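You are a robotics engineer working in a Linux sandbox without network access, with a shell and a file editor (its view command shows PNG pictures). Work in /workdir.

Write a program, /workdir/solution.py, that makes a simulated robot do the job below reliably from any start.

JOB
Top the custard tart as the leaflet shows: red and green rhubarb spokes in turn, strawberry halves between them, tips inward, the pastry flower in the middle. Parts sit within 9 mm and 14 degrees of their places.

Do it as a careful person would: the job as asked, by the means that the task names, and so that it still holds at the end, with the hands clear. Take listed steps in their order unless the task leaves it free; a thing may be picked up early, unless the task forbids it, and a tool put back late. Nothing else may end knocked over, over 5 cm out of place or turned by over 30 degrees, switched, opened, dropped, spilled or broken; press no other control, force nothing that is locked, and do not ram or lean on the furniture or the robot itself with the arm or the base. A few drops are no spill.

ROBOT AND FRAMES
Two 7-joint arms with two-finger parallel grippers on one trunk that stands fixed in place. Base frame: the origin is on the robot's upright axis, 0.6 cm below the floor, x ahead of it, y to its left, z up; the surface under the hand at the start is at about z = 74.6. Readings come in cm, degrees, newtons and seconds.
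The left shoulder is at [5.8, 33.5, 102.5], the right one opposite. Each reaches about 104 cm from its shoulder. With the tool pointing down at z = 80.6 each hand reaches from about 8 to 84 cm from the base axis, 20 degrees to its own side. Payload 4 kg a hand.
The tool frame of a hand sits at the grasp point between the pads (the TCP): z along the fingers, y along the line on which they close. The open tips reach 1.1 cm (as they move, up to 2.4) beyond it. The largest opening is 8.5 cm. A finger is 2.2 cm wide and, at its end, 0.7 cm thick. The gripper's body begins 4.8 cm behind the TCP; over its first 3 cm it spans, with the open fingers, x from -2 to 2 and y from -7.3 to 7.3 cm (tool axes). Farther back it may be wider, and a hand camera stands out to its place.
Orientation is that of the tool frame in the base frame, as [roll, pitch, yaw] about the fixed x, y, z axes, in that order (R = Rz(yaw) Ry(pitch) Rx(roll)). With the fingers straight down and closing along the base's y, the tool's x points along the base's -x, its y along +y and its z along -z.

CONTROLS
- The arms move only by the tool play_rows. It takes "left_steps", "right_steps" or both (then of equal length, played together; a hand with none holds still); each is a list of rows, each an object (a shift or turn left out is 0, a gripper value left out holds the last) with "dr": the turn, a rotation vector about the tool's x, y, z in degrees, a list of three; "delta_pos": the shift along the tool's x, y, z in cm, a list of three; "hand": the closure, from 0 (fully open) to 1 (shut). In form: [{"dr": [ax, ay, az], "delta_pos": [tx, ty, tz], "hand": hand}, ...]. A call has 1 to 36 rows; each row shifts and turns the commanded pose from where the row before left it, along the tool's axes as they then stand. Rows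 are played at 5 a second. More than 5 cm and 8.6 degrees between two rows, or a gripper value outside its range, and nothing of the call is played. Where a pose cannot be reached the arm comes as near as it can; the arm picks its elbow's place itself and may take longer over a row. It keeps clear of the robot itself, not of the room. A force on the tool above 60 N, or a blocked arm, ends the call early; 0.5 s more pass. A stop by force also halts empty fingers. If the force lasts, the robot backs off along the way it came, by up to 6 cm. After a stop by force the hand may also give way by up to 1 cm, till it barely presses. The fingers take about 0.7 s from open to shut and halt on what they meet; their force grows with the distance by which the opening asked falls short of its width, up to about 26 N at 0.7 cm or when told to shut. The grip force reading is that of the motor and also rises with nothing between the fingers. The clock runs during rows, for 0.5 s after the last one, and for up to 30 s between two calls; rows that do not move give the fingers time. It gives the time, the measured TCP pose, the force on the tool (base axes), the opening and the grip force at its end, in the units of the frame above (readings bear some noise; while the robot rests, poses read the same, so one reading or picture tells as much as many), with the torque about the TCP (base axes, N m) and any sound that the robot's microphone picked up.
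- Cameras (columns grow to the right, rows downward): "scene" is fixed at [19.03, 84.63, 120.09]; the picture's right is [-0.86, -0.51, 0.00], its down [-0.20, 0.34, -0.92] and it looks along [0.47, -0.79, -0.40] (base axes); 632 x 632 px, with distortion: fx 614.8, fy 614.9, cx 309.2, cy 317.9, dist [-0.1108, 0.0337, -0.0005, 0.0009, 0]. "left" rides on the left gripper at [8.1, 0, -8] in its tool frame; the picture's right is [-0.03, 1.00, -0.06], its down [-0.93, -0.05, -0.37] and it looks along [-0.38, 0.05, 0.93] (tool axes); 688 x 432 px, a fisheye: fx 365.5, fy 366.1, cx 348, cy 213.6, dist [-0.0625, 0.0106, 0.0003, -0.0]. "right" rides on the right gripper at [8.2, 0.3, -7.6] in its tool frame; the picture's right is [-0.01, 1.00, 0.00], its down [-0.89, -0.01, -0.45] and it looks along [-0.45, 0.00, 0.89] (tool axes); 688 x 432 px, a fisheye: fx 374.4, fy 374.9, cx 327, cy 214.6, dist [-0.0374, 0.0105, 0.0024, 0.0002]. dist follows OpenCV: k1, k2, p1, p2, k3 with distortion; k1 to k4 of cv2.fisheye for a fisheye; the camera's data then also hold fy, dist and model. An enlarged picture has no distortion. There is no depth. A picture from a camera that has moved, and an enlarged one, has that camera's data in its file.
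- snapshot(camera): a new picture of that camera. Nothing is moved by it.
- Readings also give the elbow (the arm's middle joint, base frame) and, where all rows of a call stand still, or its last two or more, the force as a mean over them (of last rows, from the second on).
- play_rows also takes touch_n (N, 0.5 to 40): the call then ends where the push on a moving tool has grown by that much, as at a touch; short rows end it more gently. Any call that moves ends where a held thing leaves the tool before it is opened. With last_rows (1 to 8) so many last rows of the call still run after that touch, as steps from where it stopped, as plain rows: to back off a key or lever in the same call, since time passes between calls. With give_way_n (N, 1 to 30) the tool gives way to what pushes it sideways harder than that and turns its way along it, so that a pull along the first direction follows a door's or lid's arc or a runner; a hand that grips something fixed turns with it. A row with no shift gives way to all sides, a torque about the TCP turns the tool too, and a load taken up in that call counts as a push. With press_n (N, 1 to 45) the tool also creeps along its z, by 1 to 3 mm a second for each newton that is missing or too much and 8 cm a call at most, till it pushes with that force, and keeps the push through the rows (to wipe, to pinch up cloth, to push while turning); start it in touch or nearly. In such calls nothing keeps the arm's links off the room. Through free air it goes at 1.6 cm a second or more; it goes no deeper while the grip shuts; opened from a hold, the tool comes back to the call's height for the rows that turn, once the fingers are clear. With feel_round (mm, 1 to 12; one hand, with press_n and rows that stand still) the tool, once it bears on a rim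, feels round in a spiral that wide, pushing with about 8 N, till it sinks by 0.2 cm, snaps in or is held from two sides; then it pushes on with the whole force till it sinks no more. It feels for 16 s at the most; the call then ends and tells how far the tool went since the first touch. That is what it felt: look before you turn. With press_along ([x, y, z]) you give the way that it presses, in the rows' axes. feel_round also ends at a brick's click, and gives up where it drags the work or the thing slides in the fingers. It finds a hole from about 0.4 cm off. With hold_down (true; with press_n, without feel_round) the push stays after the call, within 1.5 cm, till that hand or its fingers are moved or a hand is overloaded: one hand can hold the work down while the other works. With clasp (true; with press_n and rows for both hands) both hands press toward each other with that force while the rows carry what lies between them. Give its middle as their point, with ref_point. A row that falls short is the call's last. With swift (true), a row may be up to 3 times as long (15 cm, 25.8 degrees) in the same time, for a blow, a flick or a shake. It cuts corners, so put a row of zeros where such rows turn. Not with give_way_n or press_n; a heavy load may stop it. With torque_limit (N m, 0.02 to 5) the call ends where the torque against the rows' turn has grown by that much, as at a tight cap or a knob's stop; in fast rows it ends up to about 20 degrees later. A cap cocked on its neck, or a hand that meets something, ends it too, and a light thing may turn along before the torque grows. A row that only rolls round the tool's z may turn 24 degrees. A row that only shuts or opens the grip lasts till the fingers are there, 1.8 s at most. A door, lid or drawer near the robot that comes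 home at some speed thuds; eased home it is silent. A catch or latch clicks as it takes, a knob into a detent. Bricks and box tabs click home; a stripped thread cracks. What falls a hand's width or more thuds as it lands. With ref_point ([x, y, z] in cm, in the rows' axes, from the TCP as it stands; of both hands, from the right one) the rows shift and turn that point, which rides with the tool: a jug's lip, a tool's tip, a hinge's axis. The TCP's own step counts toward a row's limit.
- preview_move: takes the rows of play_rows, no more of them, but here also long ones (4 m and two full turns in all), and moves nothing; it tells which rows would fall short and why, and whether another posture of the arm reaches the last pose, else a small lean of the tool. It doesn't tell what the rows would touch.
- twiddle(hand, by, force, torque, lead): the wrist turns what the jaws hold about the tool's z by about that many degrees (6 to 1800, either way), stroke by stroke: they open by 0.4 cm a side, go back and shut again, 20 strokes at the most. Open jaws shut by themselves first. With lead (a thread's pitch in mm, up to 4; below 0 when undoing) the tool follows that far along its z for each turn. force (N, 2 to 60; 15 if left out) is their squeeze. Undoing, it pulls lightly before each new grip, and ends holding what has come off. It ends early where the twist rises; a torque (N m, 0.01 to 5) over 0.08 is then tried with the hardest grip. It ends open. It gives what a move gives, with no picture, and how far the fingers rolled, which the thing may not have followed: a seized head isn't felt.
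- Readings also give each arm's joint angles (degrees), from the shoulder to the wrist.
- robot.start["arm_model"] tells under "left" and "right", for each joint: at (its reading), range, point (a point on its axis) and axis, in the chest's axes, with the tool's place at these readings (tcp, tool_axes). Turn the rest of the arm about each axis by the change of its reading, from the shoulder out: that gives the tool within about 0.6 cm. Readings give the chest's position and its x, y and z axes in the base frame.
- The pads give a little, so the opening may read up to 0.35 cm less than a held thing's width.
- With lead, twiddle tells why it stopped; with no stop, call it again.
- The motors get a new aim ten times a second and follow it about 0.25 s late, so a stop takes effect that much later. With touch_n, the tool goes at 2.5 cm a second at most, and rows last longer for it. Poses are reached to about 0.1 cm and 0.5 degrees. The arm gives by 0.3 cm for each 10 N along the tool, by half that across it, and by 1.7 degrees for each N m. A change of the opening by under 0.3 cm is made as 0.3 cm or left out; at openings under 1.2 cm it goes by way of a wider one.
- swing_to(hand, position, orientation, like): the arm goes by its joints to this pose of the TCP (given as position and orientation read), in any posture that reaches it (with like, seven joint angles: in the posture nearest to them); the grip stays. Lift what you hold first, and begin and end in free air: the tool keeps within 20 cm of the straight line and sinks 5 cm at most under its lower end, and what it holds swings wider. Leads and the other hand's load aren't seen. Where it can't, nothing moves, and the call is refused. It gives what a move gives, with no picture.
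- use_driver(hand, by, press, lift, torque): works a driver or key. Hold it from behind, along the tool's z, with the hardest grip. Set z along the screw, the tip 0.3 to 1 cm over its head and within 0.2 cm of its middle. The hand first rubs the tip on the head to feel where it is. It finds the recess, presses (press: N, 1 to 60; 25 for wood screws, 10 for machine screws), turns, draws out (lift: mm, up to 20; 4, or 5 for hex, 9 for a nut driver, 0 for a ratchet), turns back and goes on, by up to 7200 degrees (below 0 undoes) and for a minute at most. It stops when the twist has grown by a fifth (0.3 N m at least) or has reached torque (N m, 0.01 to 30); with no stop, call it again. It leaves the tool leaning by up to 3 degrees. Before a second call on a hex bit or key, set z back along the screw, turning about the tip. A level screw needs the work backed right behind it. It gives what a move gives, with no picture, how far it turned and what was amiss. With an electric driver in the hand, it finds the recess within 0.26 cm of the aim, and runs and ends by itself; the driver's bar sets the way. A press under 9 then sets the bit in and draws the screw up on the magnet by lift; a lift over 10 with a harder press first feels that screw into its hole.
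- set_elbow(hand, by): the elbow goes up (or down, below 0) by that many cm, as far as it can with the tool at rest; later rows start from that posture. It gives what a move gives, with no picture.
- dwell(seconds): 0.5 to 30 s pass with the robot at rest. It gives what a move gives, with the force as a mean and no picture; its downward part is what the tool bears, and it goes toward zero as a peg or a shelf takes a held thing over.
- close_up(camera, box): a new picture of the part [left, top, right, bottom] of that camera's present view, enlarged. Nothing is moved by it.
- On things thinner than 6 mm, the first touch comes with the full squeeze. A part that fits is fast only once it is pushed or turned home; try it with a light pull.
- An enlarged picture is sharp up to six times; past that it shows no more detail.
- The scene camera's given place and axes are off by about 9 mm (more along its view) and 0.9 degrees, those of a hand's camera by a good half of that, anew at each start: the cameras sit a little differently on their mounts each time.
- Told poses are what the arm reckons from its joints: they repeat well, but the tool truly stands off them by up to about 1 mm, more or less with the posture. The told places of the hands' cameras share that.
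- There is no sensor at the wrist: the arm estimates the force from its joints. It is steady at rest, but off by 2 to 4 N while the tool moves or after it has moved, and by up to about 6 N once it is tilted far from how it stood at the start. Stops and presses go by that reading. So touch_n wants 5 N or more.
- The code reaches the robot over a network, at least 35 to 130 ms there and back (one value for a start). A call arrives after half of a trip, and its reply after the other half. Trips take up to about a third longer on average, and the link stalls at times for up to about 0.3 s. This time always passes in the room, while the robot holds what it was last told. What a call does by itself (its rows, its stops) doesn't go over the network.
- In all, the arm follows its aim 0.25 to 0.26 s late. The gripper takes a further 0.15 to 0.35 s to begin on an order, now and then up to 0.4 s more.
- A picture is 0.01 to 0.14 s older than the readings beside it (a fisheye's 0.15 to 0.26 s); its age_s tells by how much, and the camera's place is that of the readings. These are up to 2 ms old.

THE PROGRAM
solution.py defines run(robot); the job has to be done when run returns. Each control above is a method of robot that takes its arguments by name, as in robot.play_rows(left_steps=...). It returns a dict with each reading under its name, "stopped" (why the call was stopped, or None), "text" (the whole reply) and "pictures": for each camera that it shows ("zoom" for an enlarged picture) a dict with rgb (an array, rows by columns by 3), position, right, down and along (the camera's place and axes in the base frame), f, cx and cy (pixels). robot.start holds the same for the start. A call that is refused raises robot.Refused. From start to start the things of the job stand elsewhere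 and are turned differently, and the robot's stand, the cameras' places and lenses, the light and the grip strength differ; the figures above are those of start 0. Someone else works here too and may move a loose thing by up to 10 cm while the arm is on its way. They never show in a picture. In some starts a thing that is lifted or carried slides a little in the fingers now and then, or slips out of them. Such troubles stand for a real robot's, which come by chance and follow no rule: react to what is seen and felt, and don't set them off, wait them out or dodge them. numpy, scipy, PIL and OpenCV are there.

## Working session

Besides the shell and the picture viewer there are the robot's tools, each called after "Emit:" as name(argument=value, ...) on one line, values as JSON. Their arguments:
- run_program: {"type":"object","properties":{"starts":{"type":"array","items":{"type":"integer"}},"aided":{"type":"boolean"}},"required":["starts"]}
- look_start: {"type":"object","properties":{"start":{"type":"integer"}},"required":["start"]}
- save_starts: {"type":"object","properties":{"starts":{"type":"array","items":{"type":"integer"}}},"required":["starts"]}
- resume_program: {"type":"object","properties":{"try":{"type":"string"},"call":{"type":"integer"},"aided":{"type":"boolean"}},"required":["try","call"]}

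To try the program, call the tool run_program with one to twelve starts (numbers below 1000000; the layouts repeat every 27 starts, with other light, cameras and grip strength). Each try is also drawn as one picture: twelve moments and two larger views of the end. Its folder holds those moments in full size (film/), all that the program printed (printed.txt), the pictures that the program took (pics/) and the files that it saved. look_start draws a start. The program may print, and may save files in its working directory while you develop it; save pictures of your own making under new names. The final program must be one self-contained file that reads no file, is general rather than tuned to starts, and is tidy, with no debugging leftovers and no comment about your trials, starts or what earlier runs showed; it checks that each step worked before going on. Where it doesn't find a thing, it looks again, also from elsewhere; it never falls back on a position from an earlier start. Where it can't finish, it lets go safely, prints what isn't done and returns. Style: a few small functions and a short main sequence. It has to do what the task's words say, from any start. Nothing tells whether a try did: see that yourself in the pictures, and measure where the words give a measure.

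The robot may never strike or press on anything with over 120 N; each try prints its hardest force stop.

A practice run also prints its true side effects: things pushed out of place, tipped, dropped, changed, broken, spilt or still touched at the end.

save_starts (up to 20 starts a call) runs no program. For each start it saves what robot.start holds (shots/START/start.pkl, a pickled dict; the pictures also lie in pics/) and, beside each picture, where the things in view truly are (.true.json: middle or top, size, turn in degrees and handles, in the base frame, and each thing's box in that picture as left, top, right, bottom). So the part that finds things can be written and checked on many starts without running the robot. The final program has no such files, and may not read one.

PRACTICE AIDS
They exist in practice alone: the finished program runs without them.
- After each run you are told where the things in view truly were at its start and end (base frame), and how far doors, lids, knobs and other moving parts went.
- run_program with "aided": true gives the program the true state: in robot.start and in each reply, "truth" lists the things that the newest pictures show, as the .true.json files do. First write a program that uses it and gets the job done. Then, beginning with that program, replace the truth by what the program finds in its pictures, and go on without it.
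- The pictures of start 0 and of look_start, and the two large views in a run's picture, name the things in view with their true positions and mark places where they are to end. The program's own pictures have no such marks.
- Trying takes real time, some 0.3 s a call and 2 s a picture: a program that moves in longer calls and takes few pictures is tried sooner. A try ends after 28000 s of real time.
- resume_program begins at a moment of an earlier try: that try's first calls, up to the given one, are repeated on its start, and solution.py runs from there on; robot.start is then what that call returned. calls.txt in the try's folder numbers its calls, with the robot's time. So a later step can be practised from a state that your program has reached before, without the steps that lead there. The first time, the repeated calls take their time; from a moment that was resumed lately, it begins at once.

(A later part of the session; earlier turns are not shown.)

View /workdir/dev/fin052s.png

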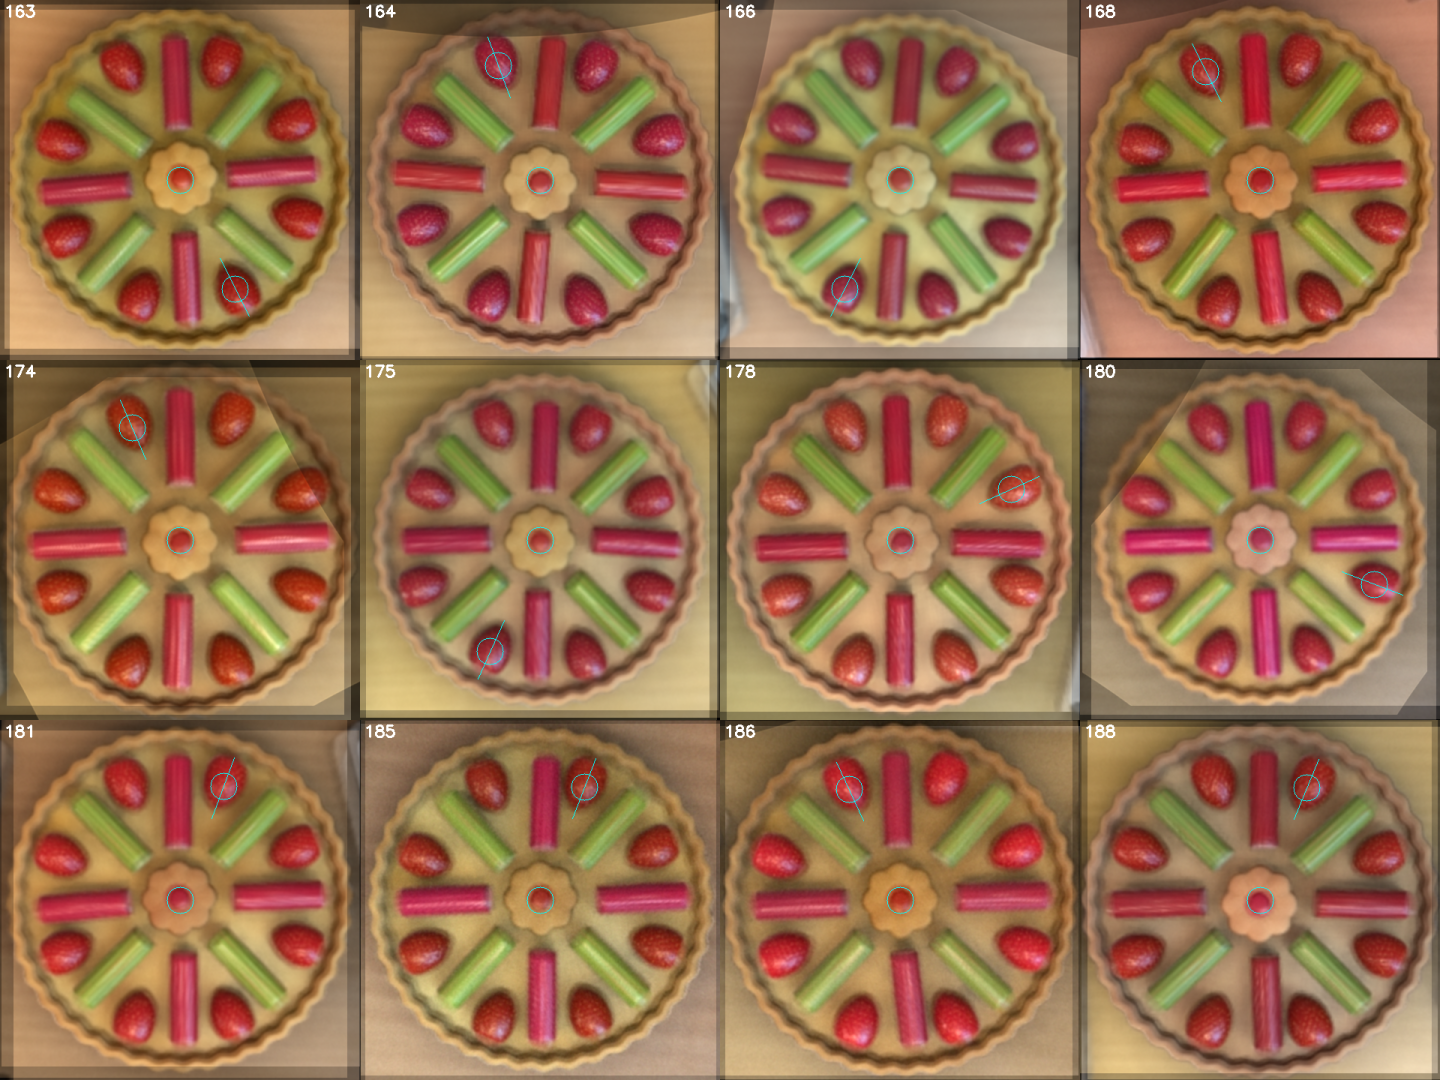

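View /workdir/dev/evt052.png

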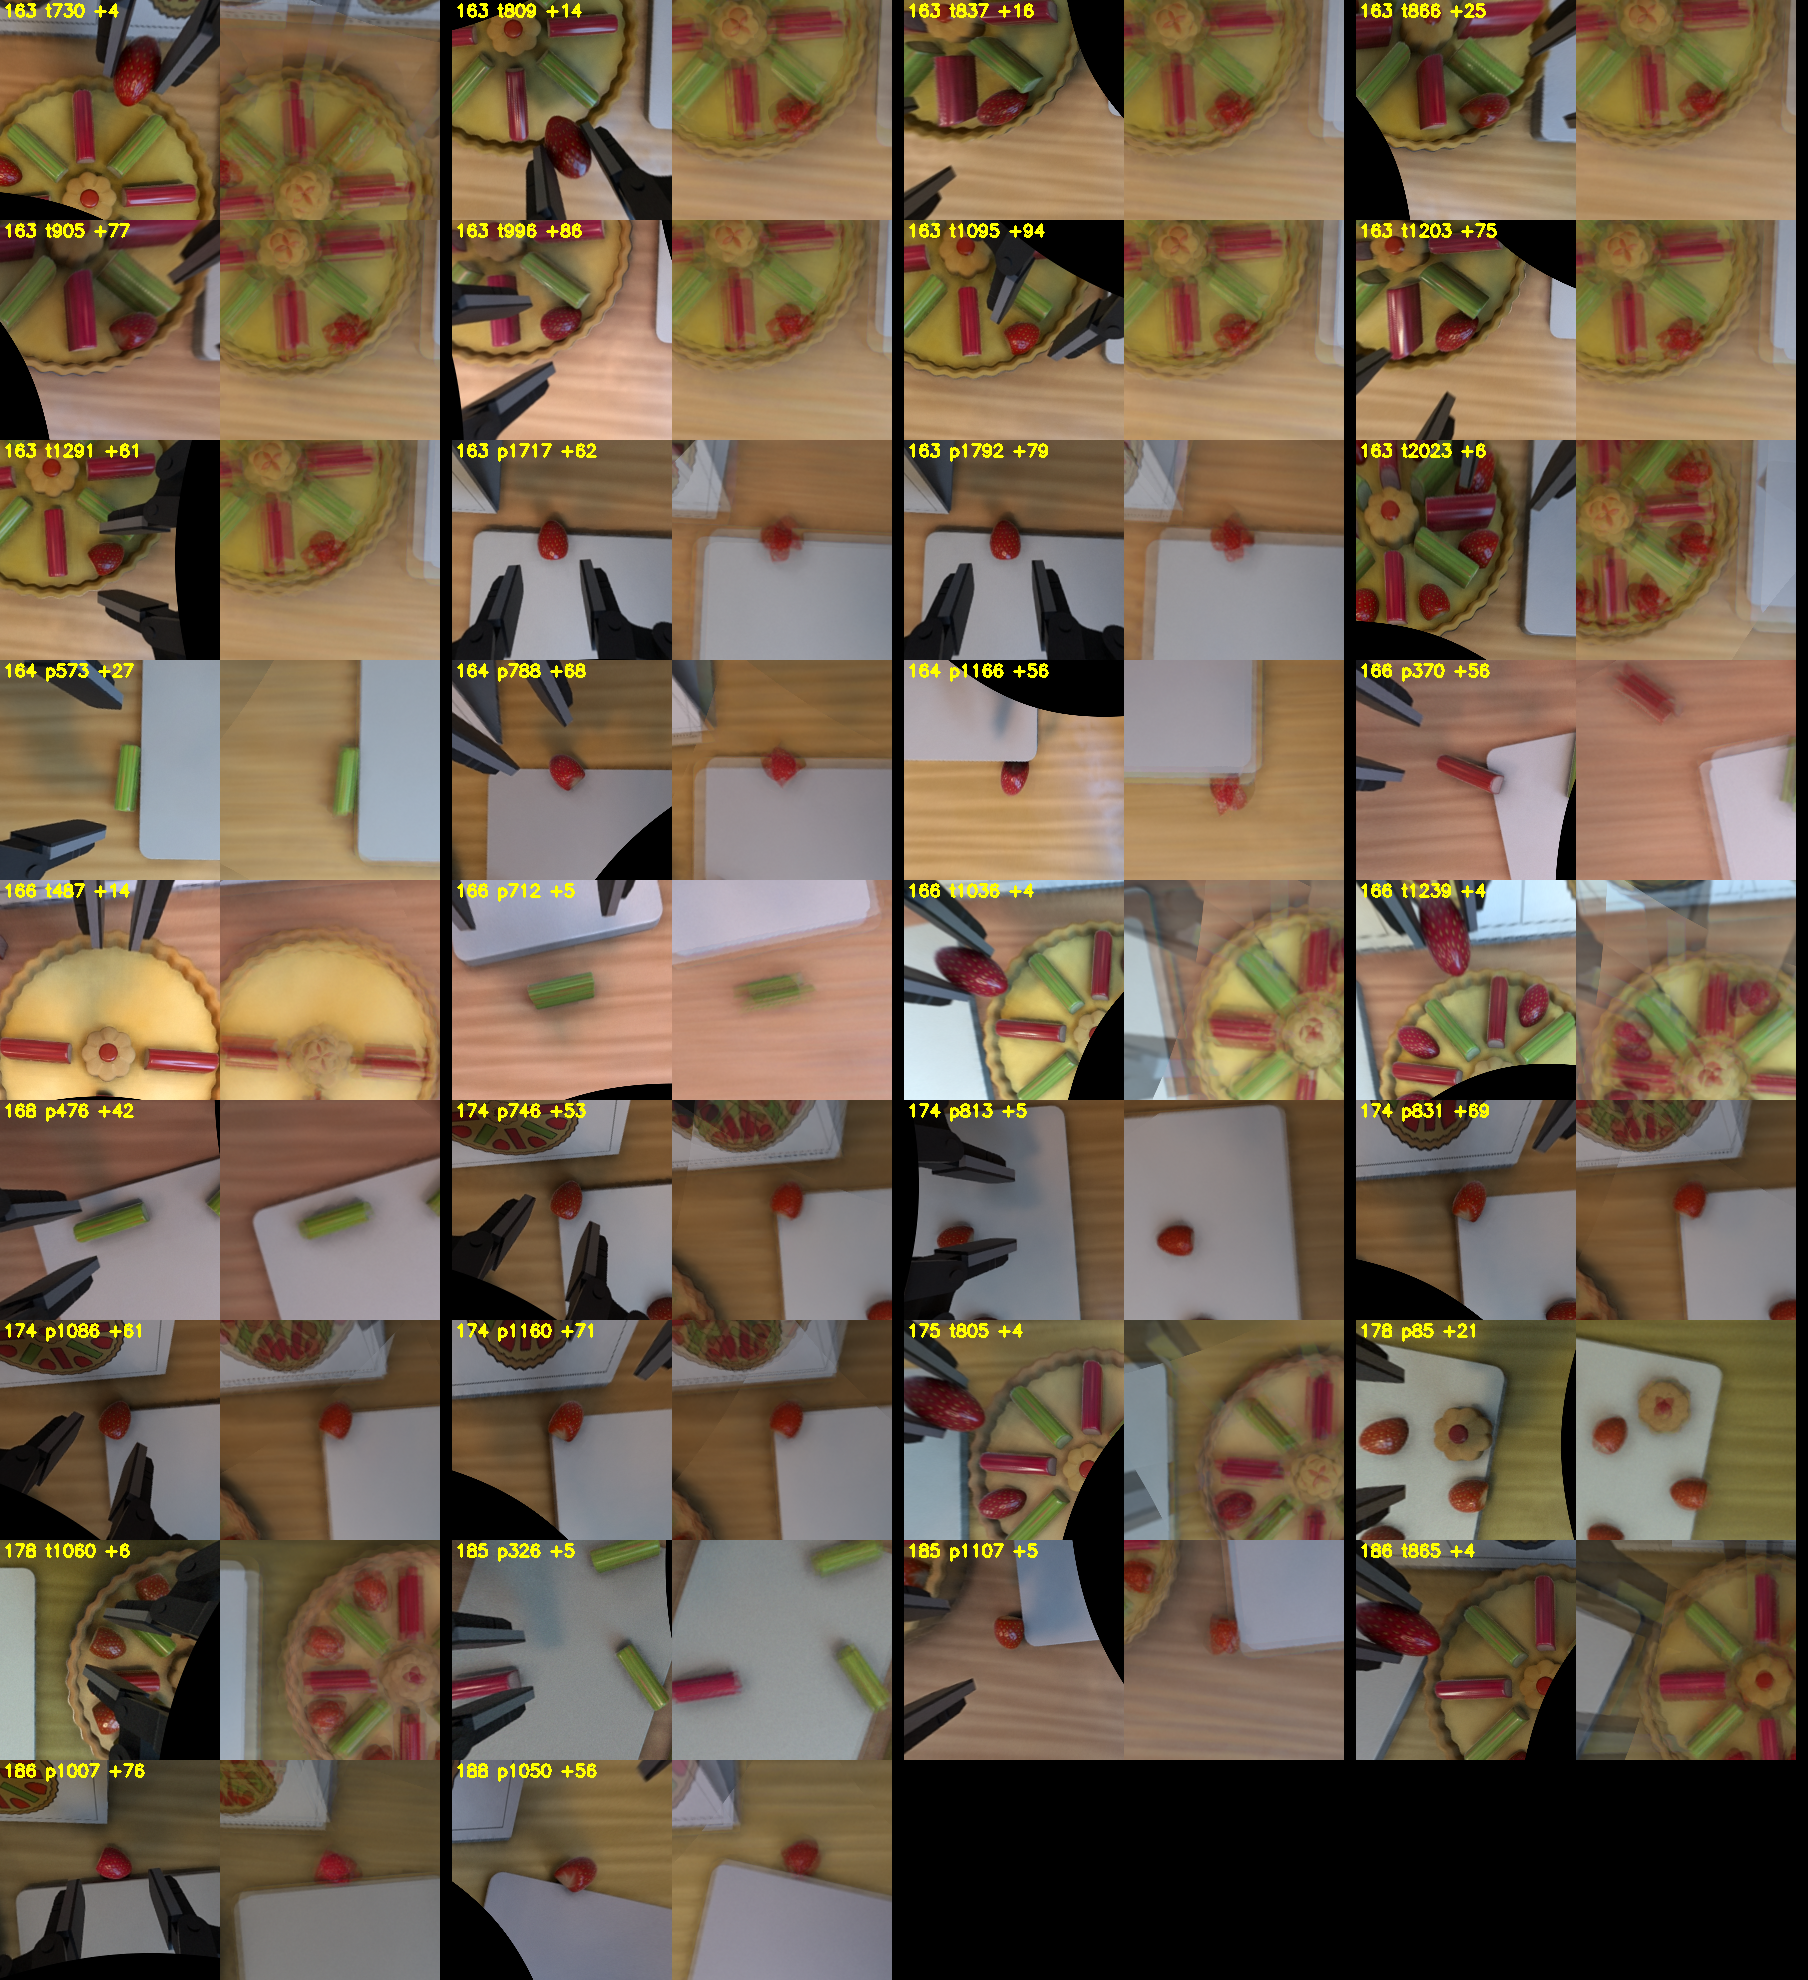

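```bash
cd /workdir && cmp solution.py runs/052_start188/solution.py && echo "solution.py is the tested file"; grep -nE "open\(|pickle|truth|imwrite|sleep" solution.py; grep -n "print(" solution.py | cut -c1-90
```

```text
solution.py is the tested file
1269:    print(f"Not done, because {reason}. Not in place:", ", ".join(f"{count} x {kind}"
1279:        print("The tart is topped.")
```

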